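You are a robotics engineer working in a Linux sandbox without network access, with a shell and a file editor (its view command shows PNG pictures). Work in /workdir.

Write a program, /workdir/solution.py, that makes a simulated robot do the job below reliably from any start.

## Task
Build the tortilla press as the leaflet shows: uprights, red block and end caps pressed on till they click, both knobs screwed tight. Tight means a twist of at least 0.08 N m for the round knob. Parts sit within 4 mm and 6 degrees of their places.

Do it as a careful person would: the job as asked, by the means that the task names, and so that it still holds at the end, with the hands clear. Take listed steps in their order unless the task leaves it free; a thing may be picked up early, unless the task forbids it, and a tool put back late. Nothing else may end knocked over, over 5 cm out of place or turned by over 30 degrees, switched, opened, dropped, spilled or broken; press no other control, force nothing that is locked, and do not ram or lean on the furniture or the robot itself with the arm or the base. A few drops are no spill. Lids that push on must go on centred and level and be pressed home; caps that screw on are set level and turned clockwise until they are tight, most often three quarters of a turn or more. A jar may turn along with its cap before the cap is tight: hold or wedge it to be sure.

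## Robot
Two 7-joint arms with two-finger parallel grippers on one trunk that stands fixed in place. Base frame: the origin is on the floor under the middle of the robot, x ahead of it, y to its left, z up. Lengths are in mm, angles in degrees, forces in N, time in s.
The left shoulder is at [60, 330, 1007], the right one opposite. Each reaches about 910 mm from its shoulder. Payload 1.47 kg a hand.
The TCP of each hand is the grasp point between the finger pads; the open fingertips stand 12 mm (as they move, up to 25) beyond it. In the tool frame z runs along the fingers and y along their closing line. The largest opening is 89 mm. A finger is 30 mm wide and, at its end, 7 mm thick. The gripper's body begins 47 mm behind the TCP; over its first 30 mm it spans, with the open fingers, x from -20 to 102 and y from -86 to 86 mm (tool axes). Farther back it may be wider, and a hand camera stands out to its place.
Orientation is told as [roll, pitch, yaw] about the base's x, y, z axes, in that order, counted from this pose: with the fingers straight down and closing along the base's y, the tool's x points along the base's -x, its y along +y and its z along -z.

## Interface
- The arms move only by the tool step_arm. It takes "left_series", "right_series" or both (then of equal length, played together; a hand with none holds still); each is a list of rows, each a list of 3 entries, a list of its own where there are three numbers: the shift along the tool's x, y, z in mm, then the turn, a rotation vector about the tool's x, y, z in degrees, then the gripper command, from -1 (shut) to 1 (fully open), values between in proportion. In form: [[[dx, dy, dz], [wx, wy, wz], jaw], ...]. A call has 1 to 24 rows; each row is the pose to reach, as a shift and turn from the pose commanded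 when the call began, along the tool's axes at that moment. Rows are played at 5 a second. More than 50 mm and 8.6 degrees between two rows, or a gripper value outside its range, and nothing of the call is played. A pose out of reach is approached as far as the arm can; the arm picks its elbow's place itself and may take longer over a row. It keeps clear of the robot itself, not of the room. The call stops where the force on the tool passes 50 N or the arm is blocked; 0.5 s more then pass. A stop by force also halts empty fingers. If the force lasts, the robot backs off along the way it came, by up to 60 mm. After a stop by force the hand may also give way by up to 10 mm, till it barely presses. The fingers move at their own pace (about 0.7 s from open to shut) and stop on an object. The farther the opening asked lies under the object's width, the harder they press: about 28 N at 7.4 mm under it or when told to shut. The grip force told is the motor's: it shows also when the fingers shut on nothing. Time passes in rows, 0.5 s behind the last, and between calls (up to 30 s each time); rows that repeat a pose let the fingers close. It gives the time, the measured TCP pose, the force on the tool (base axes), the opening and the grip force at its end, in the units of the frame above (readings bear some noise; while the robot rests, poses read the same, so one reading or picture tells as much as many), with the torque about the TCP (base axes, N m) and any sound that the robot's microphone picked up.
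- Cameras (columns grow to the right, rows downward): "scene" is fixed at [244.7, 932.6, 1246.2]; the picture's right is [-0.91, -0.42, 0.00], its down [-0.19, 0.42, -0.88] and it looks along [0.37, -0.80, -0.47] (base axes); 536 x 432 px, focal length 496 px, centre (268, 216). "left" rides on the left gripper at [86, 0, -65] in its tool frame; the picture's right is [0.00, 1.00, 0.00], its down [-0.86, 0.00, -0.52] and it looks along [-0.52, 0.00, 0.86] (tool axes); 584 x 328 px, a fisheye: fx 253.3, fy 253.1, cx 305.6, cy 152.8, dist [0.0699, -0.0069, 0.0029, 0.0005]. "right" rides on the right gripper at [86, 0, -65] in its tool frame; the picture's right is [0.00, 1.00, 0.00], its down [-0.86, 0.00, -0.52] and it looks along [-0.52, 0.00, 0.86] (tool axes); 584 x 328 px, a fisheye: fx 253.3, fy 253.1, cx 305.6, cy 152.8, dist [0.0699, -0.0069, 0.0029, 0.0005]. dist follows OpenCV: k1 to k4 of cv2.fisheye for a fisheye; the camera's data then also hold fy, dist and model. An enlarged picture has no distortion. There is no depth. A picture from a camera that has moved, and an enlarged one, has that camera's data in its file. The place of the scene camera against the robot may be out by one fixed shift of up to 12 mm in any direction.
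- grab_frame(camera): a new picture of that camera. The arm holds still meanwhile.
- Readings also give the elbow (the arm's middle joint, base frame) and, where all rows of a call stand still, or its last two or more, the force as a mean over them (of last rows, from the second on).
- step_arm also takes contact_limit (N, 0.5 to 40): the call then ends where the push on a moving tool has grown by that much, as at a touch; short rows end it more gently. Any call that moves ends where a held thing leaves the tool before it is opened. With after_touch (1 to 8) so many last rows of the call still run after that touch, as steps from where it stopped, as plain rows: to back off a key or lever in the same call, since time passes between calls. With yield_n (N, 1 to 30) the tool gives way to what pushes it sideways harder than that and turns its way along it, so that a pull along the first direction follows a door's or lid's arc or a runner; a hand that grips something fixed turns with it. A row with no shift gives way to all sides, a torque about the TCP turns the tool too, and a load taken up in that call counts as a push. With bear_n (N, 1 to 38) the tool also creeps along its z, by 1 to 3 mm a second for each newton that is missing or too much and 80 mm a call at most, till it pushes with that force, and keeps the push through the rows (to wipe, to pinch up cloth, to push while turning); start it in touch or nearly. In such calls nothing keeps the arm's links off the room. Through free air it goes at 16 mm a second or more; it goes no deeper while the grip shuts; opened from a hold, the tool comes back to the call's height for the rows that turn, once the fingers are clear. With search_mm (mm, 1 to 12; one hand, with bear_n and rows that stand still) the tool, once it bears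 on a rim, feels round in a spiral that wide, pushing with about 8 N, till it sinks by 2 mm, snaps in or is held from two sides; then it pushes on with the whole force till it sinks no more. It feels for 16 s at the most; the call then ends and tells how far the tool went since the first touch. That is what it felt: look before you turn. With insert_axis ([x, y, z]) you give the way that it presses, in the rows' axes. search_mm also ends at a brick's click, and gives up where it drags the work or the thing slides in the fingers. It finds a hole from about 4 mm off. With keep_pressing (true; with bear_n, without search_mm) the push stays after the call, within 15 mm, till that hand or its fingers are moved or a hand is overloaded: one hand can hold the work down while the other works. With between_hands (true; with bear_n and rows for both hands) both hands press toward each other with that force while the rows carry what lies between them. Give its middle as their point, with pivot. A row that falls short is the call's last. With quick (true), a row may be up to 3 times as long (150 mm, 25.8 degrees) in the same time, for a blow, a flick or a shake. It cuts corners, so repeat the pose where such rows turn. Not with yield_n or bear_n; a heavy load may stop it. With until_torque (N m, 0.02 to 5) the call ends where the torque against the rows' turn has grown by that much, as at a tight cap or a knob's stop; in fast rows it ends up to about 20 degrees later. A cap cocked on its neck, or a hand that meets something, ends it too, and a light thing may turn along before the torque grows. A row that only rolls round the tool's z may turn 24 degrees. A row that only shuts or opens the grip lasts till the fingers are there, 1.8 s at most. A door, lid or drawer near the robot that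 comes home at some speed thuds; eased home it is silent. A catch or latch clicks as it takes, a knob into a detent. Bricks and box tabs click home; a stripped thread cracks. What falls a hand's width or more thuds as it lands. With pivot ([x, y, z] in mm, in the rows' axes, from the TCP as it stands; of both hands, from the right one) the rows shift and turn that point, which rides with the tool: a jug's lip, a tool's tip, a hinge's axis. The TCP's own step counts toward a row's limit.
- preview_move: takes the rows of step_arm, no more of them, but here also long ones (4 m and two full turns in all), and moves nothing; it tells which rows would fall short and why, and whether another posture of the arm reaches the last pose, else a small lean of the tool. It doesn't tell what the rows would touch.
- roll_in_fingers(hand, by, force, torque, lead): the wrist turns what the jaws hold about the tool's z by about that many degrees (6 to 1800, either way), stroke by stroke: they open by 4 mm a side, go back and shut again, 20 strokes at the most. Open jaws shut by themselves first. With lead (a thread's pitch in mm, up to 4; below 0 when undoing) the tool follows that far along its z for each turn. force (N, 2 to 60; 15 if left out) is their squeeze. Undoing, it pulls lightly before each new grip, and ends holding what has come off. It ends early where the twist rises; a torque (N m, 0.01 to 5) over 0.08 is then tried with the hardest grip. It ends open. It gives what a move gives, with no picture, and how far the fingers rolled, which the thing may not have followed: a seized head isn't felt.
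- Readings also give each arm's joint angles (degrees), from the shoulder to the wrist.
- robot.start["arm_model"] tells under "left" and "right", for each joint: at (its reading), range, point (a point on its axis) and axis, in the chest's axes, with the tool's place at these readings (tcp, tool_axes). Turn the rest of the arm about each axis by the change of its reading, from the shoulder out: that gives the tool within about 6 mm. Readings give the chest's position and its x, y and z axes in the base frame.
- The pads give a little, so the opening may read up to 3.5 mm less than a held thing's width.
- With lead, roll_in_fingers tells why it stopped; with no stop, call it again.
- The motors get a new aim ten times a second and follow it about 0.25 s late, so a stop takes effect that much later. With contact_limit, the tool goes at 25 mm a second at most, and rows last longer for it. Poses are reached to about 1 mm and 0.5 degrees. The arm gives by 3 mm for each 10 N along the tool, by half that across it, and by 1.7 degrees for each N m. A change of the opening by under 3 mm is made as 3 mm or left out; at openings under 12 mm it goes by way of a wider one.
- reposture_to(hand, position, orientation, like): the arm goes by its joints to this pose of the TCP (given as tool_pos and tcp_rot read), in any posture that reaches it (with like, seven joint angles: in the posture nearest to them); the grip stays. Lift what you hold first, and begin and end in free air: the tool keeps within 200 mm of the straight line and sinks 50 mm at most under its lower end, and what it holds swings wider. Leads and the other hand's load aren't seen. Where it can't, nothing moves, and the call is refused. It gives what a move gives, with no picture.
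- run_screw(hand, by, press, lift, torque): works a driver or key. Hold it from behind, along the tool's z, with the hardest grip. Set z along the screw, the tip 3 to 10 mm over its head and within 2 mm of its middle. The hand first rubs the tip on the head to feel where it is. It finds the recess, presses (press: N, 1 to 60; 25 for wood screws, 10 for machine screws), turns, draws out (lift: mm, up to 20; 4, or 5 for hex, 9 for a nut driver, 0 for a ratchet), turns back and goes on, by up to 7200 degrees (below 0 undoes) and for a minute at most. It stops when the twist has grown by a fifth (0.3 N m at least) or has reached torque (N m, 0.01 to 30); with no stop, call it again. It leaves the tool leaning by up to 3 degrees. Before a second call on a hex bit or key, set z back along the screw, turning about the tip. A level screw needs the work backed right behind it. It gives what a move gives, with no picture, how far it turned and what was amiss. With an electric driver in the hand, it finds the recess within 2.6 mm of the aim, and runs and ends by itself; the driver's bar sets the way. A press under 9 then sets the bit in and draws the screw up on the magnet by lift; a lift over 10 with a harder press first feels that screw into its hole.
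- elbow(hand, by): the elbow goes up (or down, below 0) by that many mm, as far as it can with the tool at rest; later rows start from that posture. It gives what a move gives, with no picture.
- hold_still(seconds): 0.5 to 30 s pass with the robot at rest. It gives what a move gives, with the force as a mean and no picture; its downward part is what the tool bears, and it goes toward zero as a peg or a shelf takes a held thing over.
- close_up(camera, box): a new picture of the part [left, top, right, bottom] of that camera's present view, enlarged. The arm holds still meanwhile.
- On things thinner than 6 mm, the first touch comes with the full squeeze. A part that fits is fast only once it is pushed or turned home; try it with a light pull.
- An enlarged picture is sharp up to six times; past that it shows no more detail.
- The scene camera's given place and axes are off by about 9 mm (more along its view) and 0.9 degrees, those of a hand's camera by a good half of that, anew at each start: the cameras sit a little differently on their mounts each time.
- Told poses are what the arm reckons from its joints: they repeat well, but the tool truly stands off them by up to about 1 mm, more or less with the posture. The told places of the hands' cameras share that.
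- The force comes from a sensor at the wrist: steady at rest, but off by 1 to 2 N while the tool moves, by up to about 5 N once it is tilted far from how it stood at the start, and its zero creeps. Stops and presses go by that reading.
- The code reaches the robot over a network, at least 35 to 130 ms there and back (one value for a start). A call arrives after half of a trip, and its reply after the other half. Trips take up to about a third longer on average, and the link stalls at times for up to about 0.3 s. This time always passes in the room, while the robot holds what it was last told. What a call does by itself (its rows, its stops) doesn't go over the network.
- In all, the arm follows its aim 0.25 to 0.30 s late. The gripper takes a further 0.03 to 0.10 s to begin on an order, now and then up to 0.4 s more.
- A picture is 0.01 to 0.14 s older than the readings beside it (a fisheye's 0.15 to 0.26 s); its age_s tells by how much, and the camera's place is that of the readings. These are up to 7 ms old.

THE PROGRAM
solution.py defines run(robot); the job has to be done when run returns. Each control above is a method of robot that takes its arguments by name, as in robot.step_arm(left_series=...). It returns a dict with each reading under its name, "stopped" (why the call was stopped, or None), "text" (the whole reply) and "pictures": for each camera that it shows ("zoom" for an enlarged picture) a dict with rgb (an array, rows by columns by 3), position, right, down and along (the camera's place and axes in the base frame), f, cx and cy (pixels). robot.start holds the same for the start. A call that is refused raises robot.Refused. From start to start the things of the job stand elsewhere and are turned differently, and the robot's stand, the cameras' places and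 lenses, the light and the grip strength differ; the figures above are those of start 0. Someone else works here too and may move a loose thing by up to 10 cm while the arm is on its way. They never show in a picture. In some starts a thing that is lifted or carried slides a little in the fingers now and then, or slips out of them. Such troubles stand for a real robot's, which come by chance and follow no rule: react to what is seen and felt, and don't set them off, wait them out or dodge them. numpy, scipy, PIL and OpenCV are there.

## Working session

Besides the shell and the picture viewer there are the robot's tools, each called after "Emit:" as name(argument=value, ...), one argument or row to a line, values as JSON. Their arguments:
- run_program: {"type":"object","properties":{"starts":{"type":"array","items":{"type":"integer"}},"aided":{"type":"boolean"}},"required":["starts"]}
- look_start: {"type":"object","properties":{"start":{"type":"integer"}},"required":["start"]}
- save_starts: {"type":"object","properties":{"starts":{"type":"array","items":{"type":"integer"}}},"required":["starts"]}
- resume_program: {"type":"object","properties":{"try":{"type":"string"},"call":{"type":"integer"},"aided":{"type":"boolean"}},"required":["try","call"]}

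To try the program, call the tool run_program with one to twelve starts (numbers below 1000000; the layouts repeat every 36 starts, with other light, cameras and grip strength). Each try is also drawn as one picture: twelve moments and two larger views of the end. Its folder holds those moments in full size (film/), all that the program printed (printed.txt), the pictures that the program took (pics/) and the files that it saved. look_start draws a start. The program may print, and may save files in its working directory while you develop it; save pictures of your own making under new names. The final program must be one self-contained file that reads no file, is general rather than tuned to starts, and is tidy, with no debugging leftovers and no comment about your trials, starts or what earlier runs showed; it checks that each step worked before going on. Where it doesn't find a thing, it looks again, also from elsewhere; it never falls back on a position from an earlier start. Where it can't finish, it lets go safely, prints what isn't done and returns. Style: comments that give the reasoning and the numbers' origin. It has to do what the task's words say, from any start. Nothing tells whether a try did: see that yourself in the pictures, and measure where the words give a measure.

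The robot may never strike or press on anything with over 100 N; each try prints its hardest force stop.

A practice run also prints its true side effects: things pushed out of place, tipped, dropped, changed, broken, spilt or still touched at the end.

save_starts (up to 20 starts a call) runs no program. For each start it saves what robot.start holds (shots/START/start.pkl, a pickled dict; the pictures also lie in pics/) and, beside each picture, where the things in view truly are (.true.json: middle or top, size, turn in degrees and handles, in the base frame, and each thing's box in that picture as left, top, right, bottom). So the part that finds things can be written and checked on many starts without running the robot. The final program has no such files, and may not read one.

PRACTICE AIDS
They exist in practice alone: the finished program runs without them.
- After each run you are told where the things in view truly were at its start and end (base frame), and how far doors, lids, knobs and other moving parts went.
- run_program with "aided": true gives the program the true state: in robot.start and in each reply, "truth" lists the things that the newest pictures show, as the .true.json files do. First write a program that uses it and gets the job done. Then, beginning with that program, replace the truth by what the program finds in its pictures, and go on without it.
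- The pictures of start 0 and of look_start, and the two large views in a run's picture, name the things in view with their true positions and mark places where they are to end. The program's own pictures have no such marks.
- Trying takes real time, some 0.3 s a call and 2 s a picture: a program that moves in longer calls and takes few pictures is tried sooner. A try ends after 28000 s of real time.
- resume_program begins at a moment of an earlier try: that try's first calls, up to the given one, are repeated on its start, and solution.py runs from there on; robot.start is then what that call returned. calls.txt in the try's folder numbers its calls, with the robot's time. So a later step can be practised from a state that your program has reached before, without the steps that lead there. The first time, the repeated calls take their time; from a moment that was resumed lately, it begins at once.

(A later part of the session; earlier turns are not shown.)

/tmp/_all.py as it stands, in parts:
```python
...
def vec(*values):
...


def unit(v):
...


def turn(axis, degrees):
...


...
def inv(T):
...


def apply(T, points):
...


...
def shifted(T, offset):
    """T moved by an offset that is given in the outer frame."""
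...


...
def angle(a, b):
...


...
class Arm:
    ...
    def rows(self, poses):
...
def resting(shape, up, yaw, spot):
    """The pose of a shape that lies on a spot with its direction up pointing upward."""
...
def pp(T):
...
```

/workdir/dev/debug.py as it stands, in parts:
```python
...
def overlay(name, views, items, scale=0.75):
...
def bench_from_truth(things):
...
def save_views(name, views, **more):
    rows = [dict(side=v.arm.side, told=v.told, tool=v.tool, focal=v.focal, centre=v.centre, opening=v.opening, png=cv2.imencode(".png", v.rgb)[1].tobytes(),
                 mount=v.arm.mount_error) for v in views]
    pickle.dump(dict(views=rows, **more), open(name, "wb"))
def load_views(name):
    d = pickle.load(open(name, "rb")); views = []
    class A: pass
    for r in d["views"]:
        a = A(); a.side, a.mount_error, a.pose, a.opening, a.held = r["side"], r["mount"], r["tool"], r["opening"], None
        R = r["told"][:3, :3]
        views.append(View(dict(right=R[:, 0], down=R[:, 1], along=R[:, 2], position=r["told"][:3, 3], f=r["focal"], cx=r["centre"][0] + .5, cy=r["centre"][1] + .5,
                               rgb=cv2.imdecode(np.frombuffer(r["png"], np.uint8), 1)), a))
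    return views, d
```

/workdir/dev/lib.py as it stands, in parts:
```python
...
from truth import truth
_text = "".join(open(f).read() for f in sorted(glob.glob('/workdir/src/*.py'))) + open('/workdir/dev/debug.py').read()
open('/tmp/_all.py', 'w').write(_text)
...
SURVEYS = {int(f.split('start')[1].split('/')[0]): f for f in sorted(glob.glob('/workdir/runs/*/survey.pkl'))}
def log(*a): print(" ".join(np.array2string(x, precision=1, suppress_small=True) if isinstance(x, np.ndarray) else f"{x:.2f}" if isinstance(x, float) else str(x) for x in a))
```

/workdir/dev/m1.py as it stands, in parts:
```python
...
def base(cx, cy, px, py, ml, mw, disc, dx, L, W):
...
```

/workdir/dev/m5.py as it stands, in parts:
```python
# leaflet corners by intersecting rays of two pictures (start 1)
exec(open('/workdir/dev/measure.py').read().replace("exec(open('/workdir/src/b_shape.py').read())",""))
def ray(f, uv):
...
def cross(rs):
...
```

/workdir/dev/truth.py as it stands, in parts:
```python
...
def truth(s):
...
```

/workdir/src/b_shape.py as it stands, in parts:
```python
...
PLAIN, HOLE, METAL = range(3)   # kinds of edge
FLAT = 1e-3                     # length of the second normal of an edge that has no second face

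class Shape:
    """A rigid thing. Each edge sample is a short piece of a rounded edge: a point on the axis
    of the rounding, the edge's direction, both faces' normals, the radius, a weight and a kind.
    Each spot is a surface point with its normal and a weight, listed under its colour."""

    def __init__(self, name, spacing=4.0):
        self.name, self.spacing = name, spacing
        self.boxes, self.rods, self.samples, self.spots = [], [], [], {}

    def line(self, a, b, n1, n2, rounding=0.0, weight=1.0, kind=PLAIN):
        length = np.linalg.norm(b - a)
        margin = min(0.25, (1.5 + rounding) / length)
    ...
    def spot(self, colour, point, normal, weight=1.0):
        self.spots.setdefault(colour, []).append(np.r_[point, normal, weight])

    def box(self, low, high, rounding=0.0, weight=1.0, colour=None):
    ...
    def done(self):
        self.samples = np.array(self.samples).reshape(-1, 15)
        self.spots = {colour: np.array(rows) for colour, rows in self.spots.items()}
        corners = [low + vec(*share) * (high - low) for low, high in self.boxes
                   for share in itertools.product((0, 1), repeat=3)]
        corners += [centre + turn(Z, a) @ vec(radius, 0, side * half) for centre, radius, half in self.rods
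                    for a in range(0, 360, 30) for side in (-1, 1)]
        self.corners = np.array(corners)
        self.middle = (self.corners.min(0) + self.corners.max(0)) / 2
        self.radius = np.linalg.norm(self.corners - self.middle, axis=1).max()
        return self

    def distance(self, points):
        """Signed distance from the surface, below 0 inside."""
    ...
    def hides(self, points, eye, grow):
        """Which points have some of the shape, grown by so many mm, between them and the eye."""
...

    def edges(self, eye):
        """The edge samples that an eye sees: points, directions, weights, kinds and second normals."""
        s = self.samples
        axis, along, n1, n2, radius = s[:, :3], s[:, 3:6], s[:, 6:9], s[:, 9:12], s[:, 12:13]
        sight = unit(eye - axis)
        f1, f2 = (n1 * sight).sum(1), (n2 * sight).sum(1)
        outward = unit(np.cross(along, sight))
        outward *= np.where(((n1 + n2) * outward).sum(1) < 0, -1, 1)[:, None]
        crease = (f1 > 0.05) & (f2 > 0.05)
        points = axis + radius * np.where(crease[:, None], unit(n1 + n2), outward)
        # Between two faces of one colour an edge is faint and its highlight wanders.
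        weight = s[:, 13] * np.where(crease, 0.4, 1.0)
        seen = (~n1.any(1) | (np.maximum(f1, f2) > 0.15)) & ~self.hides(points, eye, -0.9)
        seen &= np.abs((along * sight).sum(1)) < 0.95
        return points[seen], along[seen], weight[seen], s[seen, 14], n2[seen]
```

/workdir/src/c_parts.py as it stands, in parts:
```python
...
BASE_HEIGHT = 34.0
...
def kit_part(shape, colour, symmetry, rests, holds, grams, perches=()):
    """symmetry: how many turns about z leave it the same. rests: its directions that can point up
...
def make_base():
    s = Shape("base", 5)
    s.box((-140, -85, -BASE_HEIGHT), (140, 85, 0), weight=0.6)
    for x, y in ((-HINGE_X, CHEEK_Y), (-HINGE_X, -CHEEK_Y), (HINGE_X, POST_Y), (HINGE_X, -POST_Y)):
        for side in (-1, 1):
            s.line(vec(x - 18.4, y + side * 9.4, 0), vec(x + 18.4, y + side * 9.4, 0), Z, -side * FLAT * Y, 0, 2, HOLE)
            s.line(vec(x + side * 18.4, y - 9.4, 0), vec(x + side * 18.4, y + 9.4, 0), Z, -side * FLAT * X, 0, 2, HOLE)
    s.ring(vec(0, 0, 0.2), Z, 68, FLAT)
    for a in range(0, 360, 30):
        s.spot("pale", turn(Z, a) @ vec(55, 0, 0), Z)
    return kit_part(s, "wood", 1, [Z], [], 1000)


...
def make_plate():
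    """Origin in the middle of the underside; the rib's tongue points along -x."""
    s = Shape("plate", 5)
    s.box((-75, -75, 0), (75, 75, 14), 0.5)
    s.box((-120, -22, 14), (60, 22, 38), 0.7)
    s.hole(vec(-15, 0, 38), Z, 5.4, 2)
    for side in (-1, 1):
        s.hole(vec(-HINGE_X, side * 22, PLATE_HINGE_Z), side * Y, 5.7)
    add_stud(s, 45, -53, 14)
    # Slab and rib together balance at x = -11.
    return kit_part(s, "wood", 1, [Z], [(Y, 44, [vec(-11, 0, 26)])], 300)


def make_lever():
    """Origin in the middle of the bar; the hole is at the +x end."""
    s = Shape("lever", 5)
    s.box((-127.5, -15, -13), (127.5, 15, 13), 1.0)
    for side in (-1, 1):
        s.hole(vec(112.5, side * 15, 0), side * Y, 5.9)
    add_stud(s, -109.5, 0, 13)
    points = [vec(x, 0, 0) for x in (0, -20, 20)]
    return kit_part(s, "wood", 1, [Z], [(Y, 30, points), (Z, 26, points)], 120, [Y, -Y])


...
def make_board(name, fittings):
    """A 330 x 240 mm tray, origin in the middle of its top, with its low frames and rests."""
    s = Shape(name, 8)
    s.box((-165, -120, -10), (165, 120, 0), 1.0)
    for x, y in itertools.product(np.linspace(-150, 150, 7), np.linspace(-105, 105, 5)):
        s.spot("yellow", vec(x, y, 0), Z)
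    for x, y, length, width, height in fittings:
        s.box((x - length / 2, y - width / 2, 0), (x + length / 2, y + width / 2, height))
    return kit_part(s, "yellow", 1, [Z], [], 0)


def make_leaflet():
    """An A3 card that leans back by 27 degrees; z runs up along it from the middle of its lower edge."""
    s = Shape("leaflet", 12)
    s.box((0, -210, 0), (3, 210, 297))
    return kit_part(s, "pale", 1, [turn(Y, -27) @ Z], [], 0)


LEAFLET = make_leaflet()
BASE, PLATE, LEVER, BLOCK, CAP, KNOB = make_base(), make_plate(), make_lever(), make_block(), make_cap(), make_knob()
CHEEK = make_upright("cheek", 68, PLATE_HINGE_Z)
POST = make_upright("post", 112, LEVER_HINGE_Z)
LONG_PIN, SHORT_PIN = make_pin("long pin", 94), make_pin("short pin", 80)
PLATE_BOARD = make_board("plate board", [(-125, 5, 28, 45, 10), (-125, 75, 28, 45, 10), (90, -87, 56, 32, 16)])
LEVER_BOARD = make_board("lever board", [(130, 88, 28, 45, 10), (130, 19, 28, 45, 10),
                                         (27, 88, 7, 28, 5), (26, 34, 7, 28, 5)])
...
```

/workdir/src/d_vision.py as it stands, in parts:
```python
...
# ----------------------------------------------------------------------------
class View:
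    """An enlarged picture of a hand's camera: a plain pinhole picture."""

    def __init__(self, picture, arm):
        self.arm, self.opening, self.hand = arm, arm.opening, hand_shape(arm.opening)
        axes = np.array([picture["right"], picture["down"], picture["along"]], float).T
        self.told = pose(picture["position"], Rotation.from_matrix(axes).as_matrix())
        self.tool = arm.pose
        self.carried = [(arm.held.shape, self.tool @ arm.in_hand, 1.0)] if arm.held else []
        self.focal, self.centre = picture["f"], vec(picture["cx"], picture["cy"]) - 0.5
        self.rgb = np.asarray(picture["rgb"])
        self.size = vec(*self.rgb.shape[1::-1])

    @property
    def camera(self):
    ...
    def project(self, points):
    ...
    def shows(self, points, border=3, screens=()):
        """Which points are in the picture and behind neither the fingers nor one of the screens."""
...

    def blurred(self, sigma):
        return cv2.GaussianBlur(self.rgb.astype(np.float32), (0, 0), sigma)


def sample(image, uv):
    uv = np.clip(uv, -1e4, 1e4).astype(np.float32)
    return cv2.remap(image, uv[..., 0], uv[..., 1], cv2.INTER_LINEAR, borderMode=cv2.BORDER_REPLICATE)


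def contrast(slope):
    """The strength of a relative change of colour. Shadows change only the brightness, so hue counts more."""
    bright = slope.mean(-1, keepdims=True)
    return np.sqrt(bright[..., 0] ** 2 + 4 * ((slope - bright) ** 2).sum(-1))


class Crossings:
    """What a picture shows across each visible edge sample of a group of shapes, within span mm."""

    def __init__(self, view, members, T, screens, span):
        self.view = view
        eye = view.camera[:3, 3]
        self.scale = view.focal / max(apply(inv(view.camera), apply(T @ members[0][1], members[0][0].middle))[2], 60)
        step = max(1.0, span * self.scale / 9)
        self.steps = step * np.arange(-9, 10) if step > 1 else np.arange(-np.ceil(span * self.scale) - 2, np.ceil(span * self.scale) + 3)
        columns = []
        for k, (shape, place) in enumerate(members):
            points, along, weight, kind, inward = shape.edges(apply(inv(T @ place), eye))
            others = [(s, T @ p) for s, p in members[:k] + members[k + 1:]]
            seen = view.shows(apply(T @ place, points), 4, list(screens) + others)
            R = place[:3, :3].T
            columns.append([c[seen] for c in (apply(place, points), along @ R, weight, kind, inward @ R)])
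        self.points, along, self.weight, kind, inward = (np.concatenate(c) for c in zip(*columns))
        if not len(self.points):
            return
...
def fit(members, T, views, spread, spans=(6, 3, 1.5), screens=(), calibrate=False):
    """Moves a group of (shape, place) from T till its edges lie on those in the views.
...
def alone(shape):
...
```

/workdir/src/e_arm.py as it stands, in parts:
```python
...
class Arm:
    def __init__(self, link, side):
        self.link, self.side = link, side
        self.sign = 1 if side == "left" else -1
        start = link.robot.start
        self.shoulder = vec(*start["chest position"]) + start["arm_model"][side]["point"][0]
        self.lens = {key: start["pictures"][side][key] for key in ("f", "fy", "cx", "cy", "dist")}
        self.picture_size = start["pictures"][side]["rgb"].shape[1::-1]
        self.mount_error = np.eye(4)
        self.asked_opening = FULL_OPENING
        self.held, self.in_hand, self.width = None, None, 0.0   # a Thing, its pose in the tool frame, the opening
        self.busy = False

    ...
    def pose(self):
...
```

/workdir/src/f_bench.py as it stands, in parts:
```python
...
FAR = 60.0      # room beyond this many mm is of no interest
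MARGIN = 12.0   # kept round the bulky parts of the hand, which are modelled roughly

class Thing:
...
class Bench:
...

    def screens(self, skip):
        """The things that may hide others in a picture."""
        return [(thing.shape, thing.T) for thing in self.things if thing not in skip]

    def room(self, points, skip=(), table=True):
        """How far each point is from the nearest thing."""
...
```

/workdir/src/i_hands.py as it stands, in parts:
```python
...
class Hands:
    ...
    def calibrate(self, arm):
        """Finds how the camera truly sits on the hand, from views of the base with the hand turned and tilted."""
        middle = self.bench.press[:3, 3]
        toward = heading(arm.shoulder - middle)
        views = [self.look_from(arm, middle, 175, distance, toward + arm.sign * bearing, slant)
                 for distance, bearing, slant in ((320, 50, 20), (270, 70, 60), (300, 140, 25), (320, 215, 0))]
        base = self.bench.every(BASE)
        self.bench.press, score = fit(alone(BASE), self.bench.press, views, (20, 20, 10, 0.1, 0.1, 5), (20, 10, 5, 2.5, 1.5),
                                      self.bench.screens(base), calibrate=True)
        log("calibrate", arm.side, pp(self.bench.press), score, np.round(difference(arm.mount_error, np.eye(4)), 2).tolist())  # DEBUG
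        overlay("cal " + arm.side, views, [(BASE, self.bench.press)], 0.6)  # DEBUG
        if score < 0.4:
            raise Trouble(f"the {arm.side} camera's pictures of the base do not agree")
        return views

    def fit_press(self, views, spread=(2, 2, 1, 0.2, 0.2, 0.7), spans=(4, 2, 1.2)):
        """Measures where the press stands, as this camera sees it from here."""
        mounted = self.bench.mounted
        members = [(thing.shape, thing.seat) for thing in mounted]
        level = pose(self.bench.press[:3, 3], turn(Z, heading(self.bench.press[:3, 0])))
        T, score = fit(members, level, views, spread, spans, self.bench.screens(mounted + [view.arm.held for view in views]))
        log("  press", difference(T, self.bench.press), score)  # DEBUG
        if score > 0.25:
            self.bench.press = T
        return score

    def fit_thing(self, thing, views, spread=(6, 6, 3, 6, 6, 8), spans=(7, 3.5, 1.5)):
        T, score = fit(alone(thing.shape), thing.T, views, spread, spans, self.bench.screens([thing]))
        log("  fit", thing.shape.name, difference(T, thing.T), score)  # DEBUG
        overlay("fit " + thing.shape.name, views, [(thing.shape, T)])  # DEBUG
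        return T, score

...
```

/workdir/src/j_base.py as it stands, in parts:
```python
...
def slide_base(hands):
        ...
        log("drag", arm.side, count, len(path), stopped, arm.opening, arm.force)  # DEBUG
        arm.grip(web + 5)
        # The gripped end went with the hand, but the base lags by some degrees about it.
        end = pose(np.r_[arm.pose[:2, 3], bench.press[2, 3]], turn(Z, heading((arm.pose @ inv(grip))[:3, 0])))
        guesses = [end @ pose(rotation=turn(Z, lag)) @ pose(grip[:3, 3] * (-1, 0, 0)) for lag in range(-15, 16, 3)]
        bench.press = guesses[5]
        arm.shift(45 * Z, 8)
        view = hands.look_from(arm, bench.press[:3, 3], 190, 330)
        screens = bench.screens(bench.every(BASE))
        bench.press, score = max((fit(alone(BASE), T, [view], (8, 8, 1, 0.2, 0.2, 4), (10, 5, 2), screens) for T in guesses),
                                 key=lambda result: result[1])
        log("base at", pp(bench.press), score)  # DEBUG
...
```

```bash
cd /workdir; python3 - <<'E'
p='src/d_vision.py'; s=open(p).read()
s=s.replace('''        self.size = vec(*self.rgb.shape[1::-1])
''','''        self.size = vec(*self.rgb.shape[1::-1])
        self.blurs = {}
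''')
s=s.replace('''    def blurred(self, sigma):
        return cv2.GaussianBlur(self.rgb.astype(np.float32), (0, 0), sigma)
''','''    def blurred(self, sigma):
        level = round(2 * np.log2(sigma))
        if level not in self.blurs:
            self.blurs = dict(list(self.blurs.items())[-2:])
            self.blurs[level] = cv2.GaussianBlur(self.rgb.astype(np.float32), (0, 0), 2 ** (level / 2))
        return self.blurs[level]

    @functools.cached_property
    def colours(self):
        """How well each pixel matches each of COLOURS, 0 to 255. The camera's cast is taken out with the
        white of the base's disc, and brightness is told against the wood in the picture. The hue, from
        red (0) to yellow (1), stays the same under the white sheen that glossy faces take on."""
        r, g, b = (self.blurred(1) / self.arm.white).transpose(2, 0, 1) + 1
        hue, vivid = (g - b) / np.maximum(r - b, 3), (r - b) / r
        wood = ramp(hue, 0.4, 0.47) * ramp(vivid, 0.12, 0.22)
        bright = r / (np.median(r[wood > 0.8]) if (wood > 0.8).mean() > 0.03 else 125)
        hole_width = 2 * int(0.04 * self.focal) + 1     # a 12 mm hole, from 150 mm or farther
        around = cv2.morphologyEx(r, cv2.MORPH_CLOSE, np.ones((hole_width, hole_width), np.uint8))
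        pale = ramp(vivid, 0.22, 0.12) * ramp(bright, 0.42, 0.6)
        maps = {"wood": wood * ramp(vivid, 0.56, 0.46) * ramp(bright, 0.6, 0.85),
                "yellow": ramp(hue, 0.54, 0.59) * ramp(vivid, 0.33, 0.42),
                "brown": ramp(hue, 0.47, 0.41) * ramp(bright, 0.95, 0.75) * ramp(vivid, 0.02, 0.12)
                         * np.maximum(ramp(hue, 0.12, 0.2), ramp(vivid, 0.5, 0.35)),
                "red": ramp(hue, 0.24, 0.16) * ramp(vivid, 0.25, 0.42) * ramp(bright, 0.3, 0.5),
                "black": ramp(vivid, 0.25, 0.14) * ramp(bright, 0.6, 0.42),
                "pale": pale, "steel": ramp(vivid, 0.26, 0.14),
                "hole": ramp(r / around, 0.8, 0.55), "gaudy": ramp(vivid, 0.6, 0.68)}
        return (255 * np.dstack([maps[name] for name in COLOURS])).astype(np.uint8)


def ramp(x, nought, one):
    return np.clip((x - nought) / (one - nought), 0, 1)
''')
s=s.replace('''class View:''','''COLOURS = ("wood", "yellow", "brown", "red", "black", "pale", "steel", "hole", "gaudy")


class View:''')
open(p,'w').write(s)
p='src/e_arm.py'; s=open(p).read()
s=s.replace('''        self.mount_error = np.eye(4)
''','''        self.mount_error = np.eye(4)
        self.white = np.float32([1.07, 1.02, 0.91])     # warm daylight, until the disc has been seen
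''')
open(p,'w').write(s)
p='src/c_parts.py'; s=open(p).read()
s=s.replace('''    s.box((0, -210, 0), (3, 210, 297))
''','''    s.box((0, -210, 0), (3, 210, 297), weight=0)
    s.line(vec(0, -210, 0), vec(0, 210, 0), -X, -Z)
    for side in (-1, 1):    # only its lower part is in the pictures that look down on the table
        s.line(vec(0, side * 210, 0), vec(0, side * 210, 110), -X, side * Y, weight=2)
    for y, z in itertools.product(np.linspace(-200, 200, 11), (6, 30, 60)):
        s.spot("pale", vec(0, y, z), -X)
''')
s=s.replace("s.box((-140, -85, -BASE_HEIGHT), (140, 85, 0), weight=0.6)","s.box((-140, -85, -BASE_HEIGHT), (140, 85, 0), weight=0.6)")
s=s.replace('''    s.box((-75, -75, 0), (75, 75, 14), 0.5)
    s.box((-120, -22, 14), (60, 22, 38), 0.7)''','''    s.box((-75, -75, 0), (75, 75, 14), 0.5, colour="wood")
    s.box((-120, -22, 14), (60, 22, 38), 0.7, colour="wood")''')
s=s.replace("s.box((-127.5, -15, -13), (127.5, 15, 13), 1.0)","s.box((-127.5, -15, -13), (127.5, 15, 13), 1.0, colour=\"wood\")")
s=s.replace("x + length / 2, y + width / 2, height))","x + length / 2, y + width / 2, height), weight=2)")
open(p,'w').write(s)
p='dev/debug.py'; s=open(p).read()
s=s.replace('''               rgb=cv2.imdecode(np.frombuffer(r["png"], np.uint8), 1)), a))
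''','''               rgb=cv2.imdecode(np.frombuffer(r["png"], np.uint8), 1)), a))
        a.white = r.get("white", np.float32([1.07, 1.02, 0.91]))
    if "white" not in d["views"][0] and len(views) == 17:
        for k in (1, 9):
            w = np.median([sample(v.blurred(3), v.project(d['press'][None, :3, 3])[None])[0, 0] for v in views[k:k + 4]], 0)
            for v in views[k:k + 8]: v.arm.white = w / w.mean()
''').replace("mount=v.arm.mount_error)","mount=v.arm.mount_error, white=v.arm.white)")
open(p,'w').write(s)
E
cat > src/h_find.py <<'E'


# ----------------------------------------------------------------------------
# Finding things
# ----------------------------------------------------------------------------
CELL = 2.5          # mm; a template is forgiven about one cell
DIRECTIONS = 12     # of edges
SURE = 0.7          # right poses are judged 0.75 to 0.95, wrong ones mostly under 0.65


class Chart:
    """What some pictures show of an area, as maps from above: edges by direction, and colours.
    There is a layer of maps for each height; on the right one all pictures agree."""

    def __init__(self, views, low, high, level):
        self.views, self.low, self.level, self.layers = views, vec(*low[:2]), level, {}
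        self.size = tuple(np.ceil((vec(*high[:2]) - self.low) / CELL).astype(int))
        self.stacks = [self.flatten(view) for view in views]

    def flatten(self, view):
        """A picture's maps on the chart's own level; the last map tells where the picture shows anything."""
        fine = (2 * self.size[0], 2 * self.size[1])
        corners = np.float32([(0, 0), (100, 0), (100, 100), (0, 100)]) + np.float32(fine) / 2
        places = np.c_[self.low + (corners - 0.5) * CELL / 2, np.full(4, self.level)]
        q = apply(inv(view.camera), places)
        H = cv2.getPerspectiveTransform(corners, np.float32(q[:, :2] / q[:, 2:] * view.focal + view.centre))

        def warp(image):
            return cv2.warpPerspective(image, H, fine, flags=cv2.INTER_LINEAR | cv2.WARP_INVERSE_MAP)

        shown = np.zeros(view.rgb.shape[:2], np.float32)
        shown[2:-2, 2:-2] = 1
        for corners in apply(view.tool, view.hand.corners).reshape(-1, 8, 3)[:-1]:
            cv2.fillConvexPoly(shown, cv2.convexHull(np.int32(view.project(corners))), 0)
        shown = cv2.erode(warp(shown), np.ones((7, 7), np.uint8))
        image = cv2.GaussianBlur(warp(view.blurred(1)), (0, 0), 0.7)
        slopes = [cv2.Sobel(image, -1, *order) / (8 * image + 160) for order in ((1, 0), (0, 1))]
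        maps = []
        for a in np.radians(np.arange(DIRECTIONS) * 180 / DIRECTIONS):
            across = contrast(np.cos(a) * slopes[1] - np.sin(a) * slopes[0])
            along = contrast(np.cos(a) * slopes[0] + np.sin(a) * slopes[1])
            edge = np.maximum(across - 2 * along, 0)
            maps.append(cv2.GaussianBlur(cv2.dilate(edge ** 2 / (edge ** 2 + 0.035 ** 2), np.ones((3, 3), np.uint8)), (0, 0), 1))
        for k, name in enumerate(COLOURS):
            colour = warp(np.float32(view.colours[..., k]) / 255)
            maps.append(cv2.dilate(colour, np.ones((3, 3), np.uint8)) if name in ("steel", "hole") else colour)
        return np.dstack([cv2.resize(m * shown, self.size, interpolation=cv2.INTER_AREA) for m in maps + [1]])

    def layer(self, z):
        """Seen from one eye, each other level is the chart's own, scaled about the point under the eye."""
        z = 4 * round(z / 4)
        if z not in self.layers:
            total = 0
            for view, stack in zip(self.views, self.stacks):
                eye = view.camera[:3, 3]
                scale = (eye[2] - self.level) / max(eye[2] - z, 30)
                M = np.c_[scale * np.eye(2), (1 - scale) * ((eye[:2] - self.low) / CELL - 0.5)]
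                total = total + cv2.warpAffine(stack, M, self.size, flags=cv2.INTER_LINEAR | cv2.WARP_INVERSE_MAP)
            # What no picture shows counts as a little evidence, so that a half hidden thing is still tried.
            maps = (total[..., :-1] + 0.03) / (total[..., -1:] + 0.1)
            self.layers[z] = np.ascontiguousarray(255 * maps.transpose(2, 0, 1), np.uint8)
        return self.layers[z]

    def match(self, shape, T):
        """For each cell, how well the shape, posed as T but shifted there, agrees with the maps."""
        eye = apply(inv(T), vec(0, 0, 1e5))
        points, along, weight = shape.edges(eye)[:3]
        along = along @ T[:3, :3].T
        channels = np.round(np.degrees(np.arctan2(along[:, 1], along[:, 0])) * DIRECTIONS / 180).astype(int) % DIRECTIONS
        every = len(points) // 70 + 1
        marks = [(points[::every], channels[::every], 0.6 * weight[::every] / weight[::every].sum())]
        spots = shape.seen_spots(eye)
        marks += [(spots[:, :3], DIRECTIONS + spots[:, 3].astype(int), 0.4 * spots[:, 4] / spots[:, 4].sum())]
        total = np.zeros(self.size[::-1], np.uint16)
        width, height = self.size
        for points, channels, weights in marks:
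            points = apply(T, points)
            for (i, j), z, channel, w in zip(np.round(points[:, :2] / CELL).astype(int), points[:, 2], channels, weights):
                if abs(i) < width and abs(j) < height:
                    part = self.layer(z)[channel, max(j, 0):height + min(j, 0), max(i, 0):width + min(i, 0)]
                    total[max(-j, 0):height - max(j, 0), max(-i, 0):width - max(i, 0)] += part * np.uint16(round(200 * w))
        return total / np.float32(200 * 255)

    def guesses(self, shape, up, floors, count, yaws=(0, 360)):
        """The best few poses of a shape with a given side up, on any of the floors."""
        span = 360 / len(shape.twins) if abs(up[2]) > 0.99 else 360
        step = min(15, np.degrees(1.8 * CELL / shape.radius))
        poses = [resting(shape, up, yaw, vec(0, 0, floor)) for floor in floors
                 for yaw in np.arange(yaws[0], min(yaws[1], yaws[0] + span), step)]
        best, which = np.zeros(self.size[::-1], np.float32), np.zeros(self.size[::-1], int)
        for k, T in enumerate(poses):
            score = self.match(shape, T)
            which[score > best] = k
            best = np.maximum(best, score)
        found = []
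        for _ in range(count):
            j, i = np.unravel_index(best.argmax(), best.shape)
            found.append((best[j, i], shifted(poses[which[j, i]], np.r_[self.low + CELL * vec(i + 0.5, j + 0.5), 0])))
            cv2.circle(best, (int(i), int(j)), int(np.clip(0.5 * shape.radius, 10, 30) / CELL), 0, -1)
        return found


def colour_share(shape, T, views, screens):
    """How well the pictures show the shape's colours where they belong, 0 to 1."""
    found, total = 0.0, 1e-6
    for view in views:
        spots = shape.seen_spots(apply(inv(T), view.camera[:3, 3]))
        spots = spots[view.shows(apply(T, spots[:, :3]), 2, screens)]
        u, v = np.round(view.project(apply(T, spots[:, :3]))).astype(int).T
        found, total = found + spots[:, 4] @ view.colours[v, u, spots[:, 3].astype(int)] / 255, total + spots[:, 4].sum()
    return found / total


def judge(bench, thing, T, views, spread=(5, 5, 4, 8, 8, 6), spans=(6, 3, 1.5)):
    """Fits the thing from the guess T. Returns how good the result is, 0 to 1, and the pose."""
    shape, screens = thing.shape, bench.screens([thing], apply(T, thing.shape.middle))
    T, edges = fit(alone(shape), T, views, spread, spans, screens)
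    quality = 0.7 * edges + 0.3 * colour_share(shape, T, views, screens)
    if shape.holds:
        # It can neither float nor lie inside something else. The boards' frames are hollow, so they may be entered.
        outline = apply(T, np.r_[shape.corners, shape.middle + 0.9 * (shape.samples[::2, :3] - shape.middle)])
        sunk = -bench.room(outline, [thing] + bench.every(PLATE_BOARD, LEVER_BOARD, CLUTTER)).min()
        quality -= 0.04 * (max(sunk - 3, 0) + max(bench.room(outline, [thing]).min() - 4, 0))
    return quality, T


def variants(shape, T):
    """Poses that look much like T from above: end for end, and propped up on an edge or a frame."""
    middle = apply(T, shape.middle)
    long = T[:3, np.argmax(np.ptp(shape.corners, axis=0))]
    long = unit(long * (1, 1, 0)) if abs(long[2]) < 0.7 else T[:3, 0]
    turns = [turn(long, roll) for roll in (-28, -14, 14, 28)] + [turn(np.cross(Z, long), pitch) for pitch in (-8, 8)]
    if shape.radius > 100:
        turns = [turn(long, roll) for roll in (-18, -6, 6, 18)] + [turn(np.cross(Z, long), pitch) for pitch in (-4, 4)]
    return [pose(middle, R) @ pose(-middle) @ T for R in turns]


def settle(bench, thing, T, views):
    """Judges a guess and its variants, and returns the best."""
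    middle = apply(T, thing.shape.middle)
    views = sorted((view for view in views if view.shows(apply(T, thing.shape.corners)).mean() > 0.3),
                   key=lambda view: np.linalg.norm(view.camera[:3, 3] - middle) / view.focal ** 0.3)[:4]
    if not views:
        return 0.0, T
    best = judge(bench, thing, T, views)
    if thing.shape.holds and best[0] > 0.35:
        for _ in range(2):
            middle = apply(best[1], thing.shape.middle)
            flipped = pose(middle, turn(Z, 180)) @ pose(-middle) @ best[1]
            tries = [flipped] + variants(thing.shape, best[1])
            better = max((judge(bench, thing, guess, views) for guess in tries), key=lambda result: result[0])
            if better[0] < best[0] + 0.01:
                break
            best = better
    return best


def search(bench, chart, shape, count, floors, yaws=(0, 360), least=SURE):
    """Adds up to count things of a shape that the chart shows to the bench, and returns them."""
    guesses = [guess for up in [*shape.rests, *shape.perches] for guess in chart.guesses(shape, up, floors, count + 2, yaws)]
    guesses.sort(key=lambda guess: -guess[0])
    thing = Thing(shape, np.eye(4))
    results = [settle(bench, thing, T, chart.views) for score, T in guesses[:3 * count + 4] if score > 0.65 * guesses[0][0]]
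    log("search", shape.name, [(round(float(g[0]), 2), round(float(r[0]), 2)) for g, r in zip(guesses, results)])  # DEBUG
    found = []
    for quality, T in sorted(results, key=lambda result: -result[0]):
        inner = apply(T, shape.middle + 0.5 * (shape.corners - shape.middle))
        if quality > least and len(found) < count and all(shape.distance(apply(inv(f.T), inner)).min() > 0 for f in found):
            found.append(Thing(shape, T))
            found[-1].quality = quality  # DEBUG
    bench.things += found
    return found
E
python3 - <<'E'
p='/workdir/src/b_shape.py'; s=open(p).read()
s=s.replace("self.boxes, self.rods, self.samples, self.spots = [], [], [], {}","self.boxes, self.rods, self.samples, self.spots = [], [], [], []")
s=s.replace("self.spots.setdefault(colour, []).append(np.r_[point, normal, weight])","self.spots.append(np.r_[point, COLOURS.index(colour), weight, normal])")
s=s.replace("self.spots = {colour: np.array(rows) for colour, rows in self.spots.items()}","self.spots = np.array(self.spots).reshape(-1, 8)")
s=s.replace("Each spot is a surface point with its normal and a weight, listed under its colour.","Each spot is a surface point with its colour, a weight and its normal.")
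s=s.replace('''FLAT = 1e-3 ''','''COLOURS = ("wood", "yellow", "brown", "red", "black", "pale", "steel", "hole", "gaudy")
FLAT = 1e-3 ''')
s=s.replace('''    def edges(self, eye):''','''    def seen_spots(self, eye):
        facing = (self.spots[:, 5:] * unit(eye - self.spots[:, :3])).sum(1) > 0.3
        return self.spots[facing & ~self.hides(self.spots[:, :3], eye, -0.9)]

    def edges(self, eye):''')
open(p,'w').write(s)
p='/workdir/src/d_vision.py'; s=open(p).read()
s=s.replace('''COLOURS = ("wood", "yellow", "brown", "red", "black", "pale", "steel", "hole", "gaudy")


''','')
open(p,'w').write(s)
p='/workdir/src/f_bench.py'; s=open(p).read()
s=s.replace('''    def screens(self, skip):
        """The things that may hide others in a picture."""
        return [(thing.shape, thing.T) for thing in self.things if thing not in skip]''','''    def screens(self, skip, near):
        """The things that may hide something near a point from a camera above."""
        return [(thing.shape, thing.T) for thing in self.things if thing not in skip and thing.shape not in FLAT_THINGS
                and np.linalg.norm(thing.middle - near) < thing.shape.radius + 190]''')
s=s.replace("MARGIN = 12.0 ","FLAT_THINGS = (PLATE_BOARD, LEVER_BOARD, CLUTTER)\nMARGIN = 12.0 ")
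open(p,'w').write(s)
p='/workdir/src/c_parts.py'; s=open(p).read()
s=s.replace('''LEAFLET = make_leaflet()
''','''def make_clutter():
    """A column of space over a spot where gloves or a cloth lie; they are about 100 mm high."""
    s = Shape("clutter")
    s.box((-20, -20, 0), (20, 20, 100), weight=0)
    return kit_part(s, "gaudy", 1, [Z], [], 0)


LEAFLET, CLUTTER = make_leaflet(), make_clutter()
''')
open(p,'w').write(s)
E
sed -i 's/self.bench.screens(base)/self.bench.screens(base, middle)/; s/self.bench.screens(mounted + \[view.arm.held for view in views\])/self.bench.screens(mounted + [view.arm.held for view in views], level[:3, 3])/; s/self.bench.screens(\[thing\])/self.bench.screens([thing], thing.middle)/' src/i_hands.py; sed -i 's/bench.screens(bench.every(BASE))/bench.screens(bench.every(BASE), end[:3, 3])/' src/j_base.py
cat > dev/t_find.py <<'E'
exec(open('/workdir/dev/lib.py').read())
verbose = '-v' in sys.argv
if not verbose: log = lambda *a: None
for n in [int(a) for a in sys.argv[1:] if a.isdigit()] or SURVEYS:
    views, d = load_views(SURVEYS[n]); t0 = time.time()
    bench = Bench(); base = Thing(BASE, d['press']); base.seat = np.eye(4); bench.things.append(base); bench.table = d['press'][2, 3] - 34
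    b = d['press'][:3, 3]; sv = views[5:9] + views[13:17]
    chart = Chart(sv, b + (-300, -720, 0), b + (400, 640, 0), bench.table + 20)
    floors = bench.table + vec(0, 5, 10)
    search(bench, chart, LEAFLET, 1, floors[:1], (-30, 30), 0.3)
    for s in (PLATE_BOARD, LEVER_BOARD): search(bench, chart, s, 1, floors[:1], (-20, 20), 0.3)
    for s, c in ((PLATE, 1), (LEVER, 1), (LONG_PIN, 1), (SHORT_PIN, 1), (POST, 2), (CHEEK, 2), (BLOCK, 1), (KNOB, 2), (CAP, 2)):
        search(bench, chart, s, c, floors, least=0.4)
    tr = bench_from_truth(truth(n)); out = []
    for t in bench.things[1:]:
        m = min(tr.every(t.shape), key=lambda o: np.linalg.norm(o.middle - t.middle))
        dist = np.linalg.norm(m.middle - t.middle); ang = angle(m.T[:3, 2], t.T[:3, 2]) if t.shape not in (LEVER, PLATE) else angle(m.T[:3, 0], t.T[:3, 0])
        out.append(f"{t.shape.name[:2]}{t.shape.name.split()[-1][:1] if ' ' in t.shape.name else ''} {t.quality:.2f}" + (f"!{dist:.0f}mm/{ang:.0f}" if dist > 3 or ang > 12 else ""))
    print(n, f"{time.time() - t0:.0f}s", len(bench.things), "; ".join(out), flush=True)
    items = [(t.shape, t.T) for t in bench.things]
    overlay(f"/tmp/f{n}a.jpg", sv[:4], items); overlay(f"/tmp/f{n}b.jpg", sv[4:], items)
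E
python3 dev/t_find.py -v 0
```

```text
search leaflet [(0.56, 0.0), (0.49, 0.0), (0.48, 0.0)]
search plate board [(0.58, 0.66), (0.52, 0.64), (0.44, 0.47)]
search lever board [(0.63, 0.74), (0.43, 0.46), (0.43, 0.47)]
search plate [(0.76, 0.78), (0.5, 0.42)]
search lever [(0.8, 0.9), (0.67, 0.33), (0.63, 0.61), (0.63, 0.3), (0.61, 0.31), (0.61, 0.37), (0.61, -0.57)]
search long pin [(0.81, 0.71), (0.74, 0.64), (0.73, 0.55)]
search short pin [(0.77, 0.7), (0.76, 0.7), (0.7, 0.62)]
search post [(0.85, 0.86), (0.71, 0.6), (0.69, 0.38), (0.67, -0.02), (0.67, 0.15), (0.65, 0.56), (0.64, 0.53), (0.64, 0.27), (0.64, 0.58), (0.64, 0.6)]
search cheek [(0.88, 0.73), (0.82, 0.84), (0.73, 0.82), (0.71, 0.59), (0.69, 0.44), (0.69, 0.45), (0.68, -0.0), (0.68, -0.01), (0.67, 0.57), (0.66, 0.21)]
search block [(0.84, 0.79), (0.77, 0.71), (0.76, 0.28), (0.75, 0.79), (0.74, 0.59), (0.71, 0.06), (0.71, 0.79)]
search knob [(0.92, 0.82), (0.83, 0.85), (0.74, 0.74), (0.73, 0.58), (0.72, 0.7), (0.7, 0.52), (0.7, 0.25), (0.7, 0.6), (0.69, 0.34), (0.67, 0.34)]
search cap [(0.88, 0.86), (0.88, 0.86), (0.86, 0.85), (0.85, 0.88), (0.82, -0.38), (0.79, 0.03), (0.76, 0.55), (0.74, 0.69), (0.68, 0.27), (0.61, 0.61)]
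0 28s 16 plb 0.66; leb 0.74; pl 0.78; le 0.90; lop 0.71; shp 0.70!55mm/0; po 0.86; po 0.60!486mm/90; ch 0.84!633mm/9; ch 0.82; bl 0.79; kn 0.85; kn 0.82; ca 0.88!1mm/178; ca 0.86!2mm/92
```

```bash
cd /workdir; python3 dev/mont.py /tmp/m.png 1 1 0 /tmp/f0a.jpg /tmp/f0b.jpg
```

```text
(no output)
```

View /tmp/m.png

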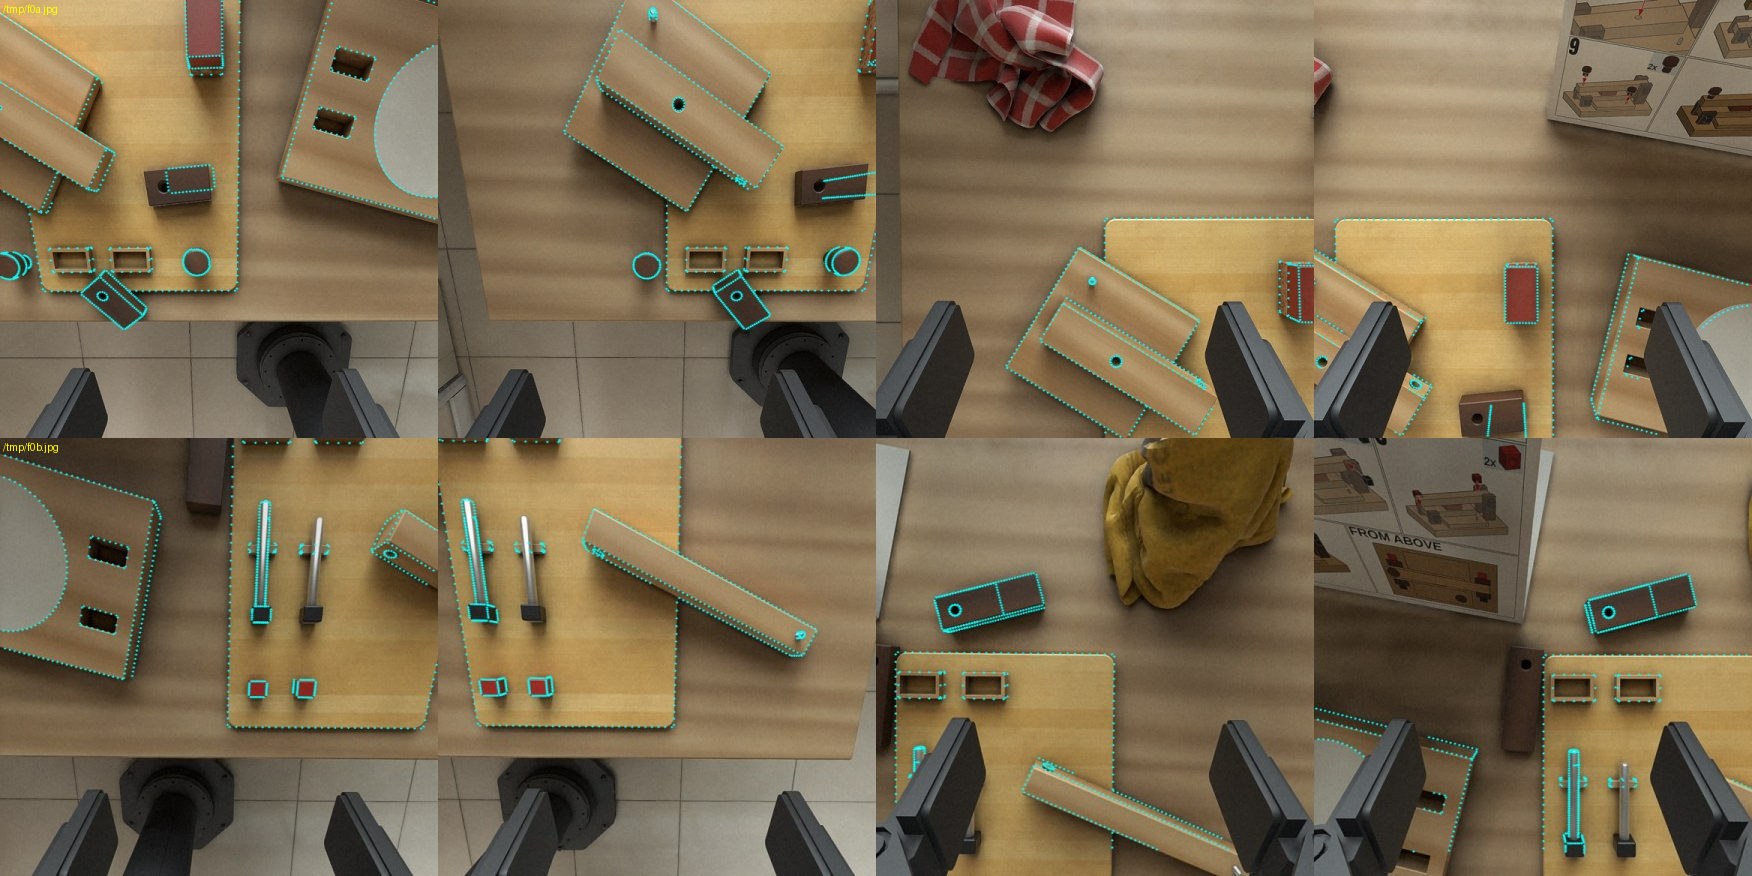

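```bash
cd /workdir; python3 - <<'E'
p='src/h_find.py'; s=open(p).read()
i=s.index("def colour_share"); j=s.index("def variants")
s=s[:i]+'''def colour_share(shape, T, views, screens):
    """How well the pictures show the shape's colours on it, and its own colour nowhere just outside it; 0 to 1."""
    on, off = [], []
    for view in views:
        eye = apply(inv(T), view.camera[:3, 3])

        def seen(points, colours, weights):
            shown = view.shows(apply(T, points), 2, screens)
            u, v = np.round(view.project(apply(T, points[shown]))).astype(int).T
            return np.c_[view.colours[v, u, colours[shown].astype(int)] / 255, weights[shown]]

        spots = shape.seen_spots(eye)
        on.append(seen(spots[:, :3], spots[:, 3], spots[:, 4]))
        points, along = shape.edges(eye)[:2]
        across = 3 * unit(np.cross(along, eye - points))
        beside = np.r_[points + across, points - across]
        beside = beside[~shape.hides(2 * beside - eye, eye, 2)]
        off.append(seen(beside, np.full(len(beside), COLOURS.index(shape.colour)), np.ones(len(beside))))
    on, off = (rows[:, 0] @ rows[:, 1] / max(rows[:, 1].sum(), 1) for rows in map(np.concatenate, (on, off)))
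    return on - off * (shape.colour in ("brown", "red", "black", "yellow"))


def judge(bench, thing, T, views, spread=(5, 5, 4, 8, 8, 6), spans=(6, 3, 1.5)):
    """Fits the thing from the guess T. Returns how good the result is, up to 1, and the pose."""
    shape, screens = thing.shape, bench.screens([thing], apply(T, thing.shape.middle))
    T, edges = fit(alone(shape), T, views, spread, spans, screens)
    quality = 0.7 * edges + 0.3 * colour_share(shape, T, views, screens)
    if shape.holds:
        # It can neither float nor lie inside something else. The boards' frames are hollow, so they may be entered.
        outline = apply(T, np.r_[shape.corners, shape.samples[::2, :3], shape.core])
        sunk = -bench.room(outline, [thing] + bench.every(*FLAT_THINGS)).min()
        quality -= 0.06 * (max(sunk - 2.5, 0) + max(bench.room(outline, [thing]).min() - 4, 0))
    return quality, T


'''+s[j:]
s=s.replace('''view.shows(apply(T, thing.shape.corners)).mean() > 0.3)''','''view.shows(apply(T, thing.shape.samples[:, :3])).mean() > 0.15)''')
s=s.replace('''        inner = apply(T, shape.middle + 0.5 * (shape.corners - shape.middle))
''','''        inner = apply(T, shape.core)
''').replace("inner)).min() > 0 for","inner)).min() > 1 for")
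open(p,'w').write(s)
p='src/b_shape.py'; s=open(p).read()
s=s.replace('''        self.middle = (''','''        self.core = np.array([low + share * (high - low) for low, high in self.boxes for share in (0.3, 0.5, 0.7)]
                             + [centre for centre, _, _ in self.rods])
        self.middle = (''')
open(p,'w').write(s)
E
cat > /tmp/d.py <<'E'
exec(open('/workdir/dev/lib.py').read())
views, d = load_views(SURVEYS[0]); tr = bench_from_truth(truth(0))
from PIL import Image
v = views[16]; c = v.colours
Image.fromarray(np.hstack([v.rgb, c[..., [2, 1, 0]], c[..., [4, 7, 5]]])).resize((1314, 438)).save('/tmp/m.png')
for t in tr.every(POST): print(pp(t.T), judge(tr, t, t.T, views[13:17])[0], fit(alone(POST), t.T, views[13:17], (5,5,4,8,8,6))[1])
E
python3 /tmp/d.py
```

```text
[ 758. -142.  749.][90.  0. 84.] 0.39766958393067253 0.5444572433389836
[ 861. -269.  749.][  90.    0. -165.] 0.8149571123138517 0.7386159805541798
```

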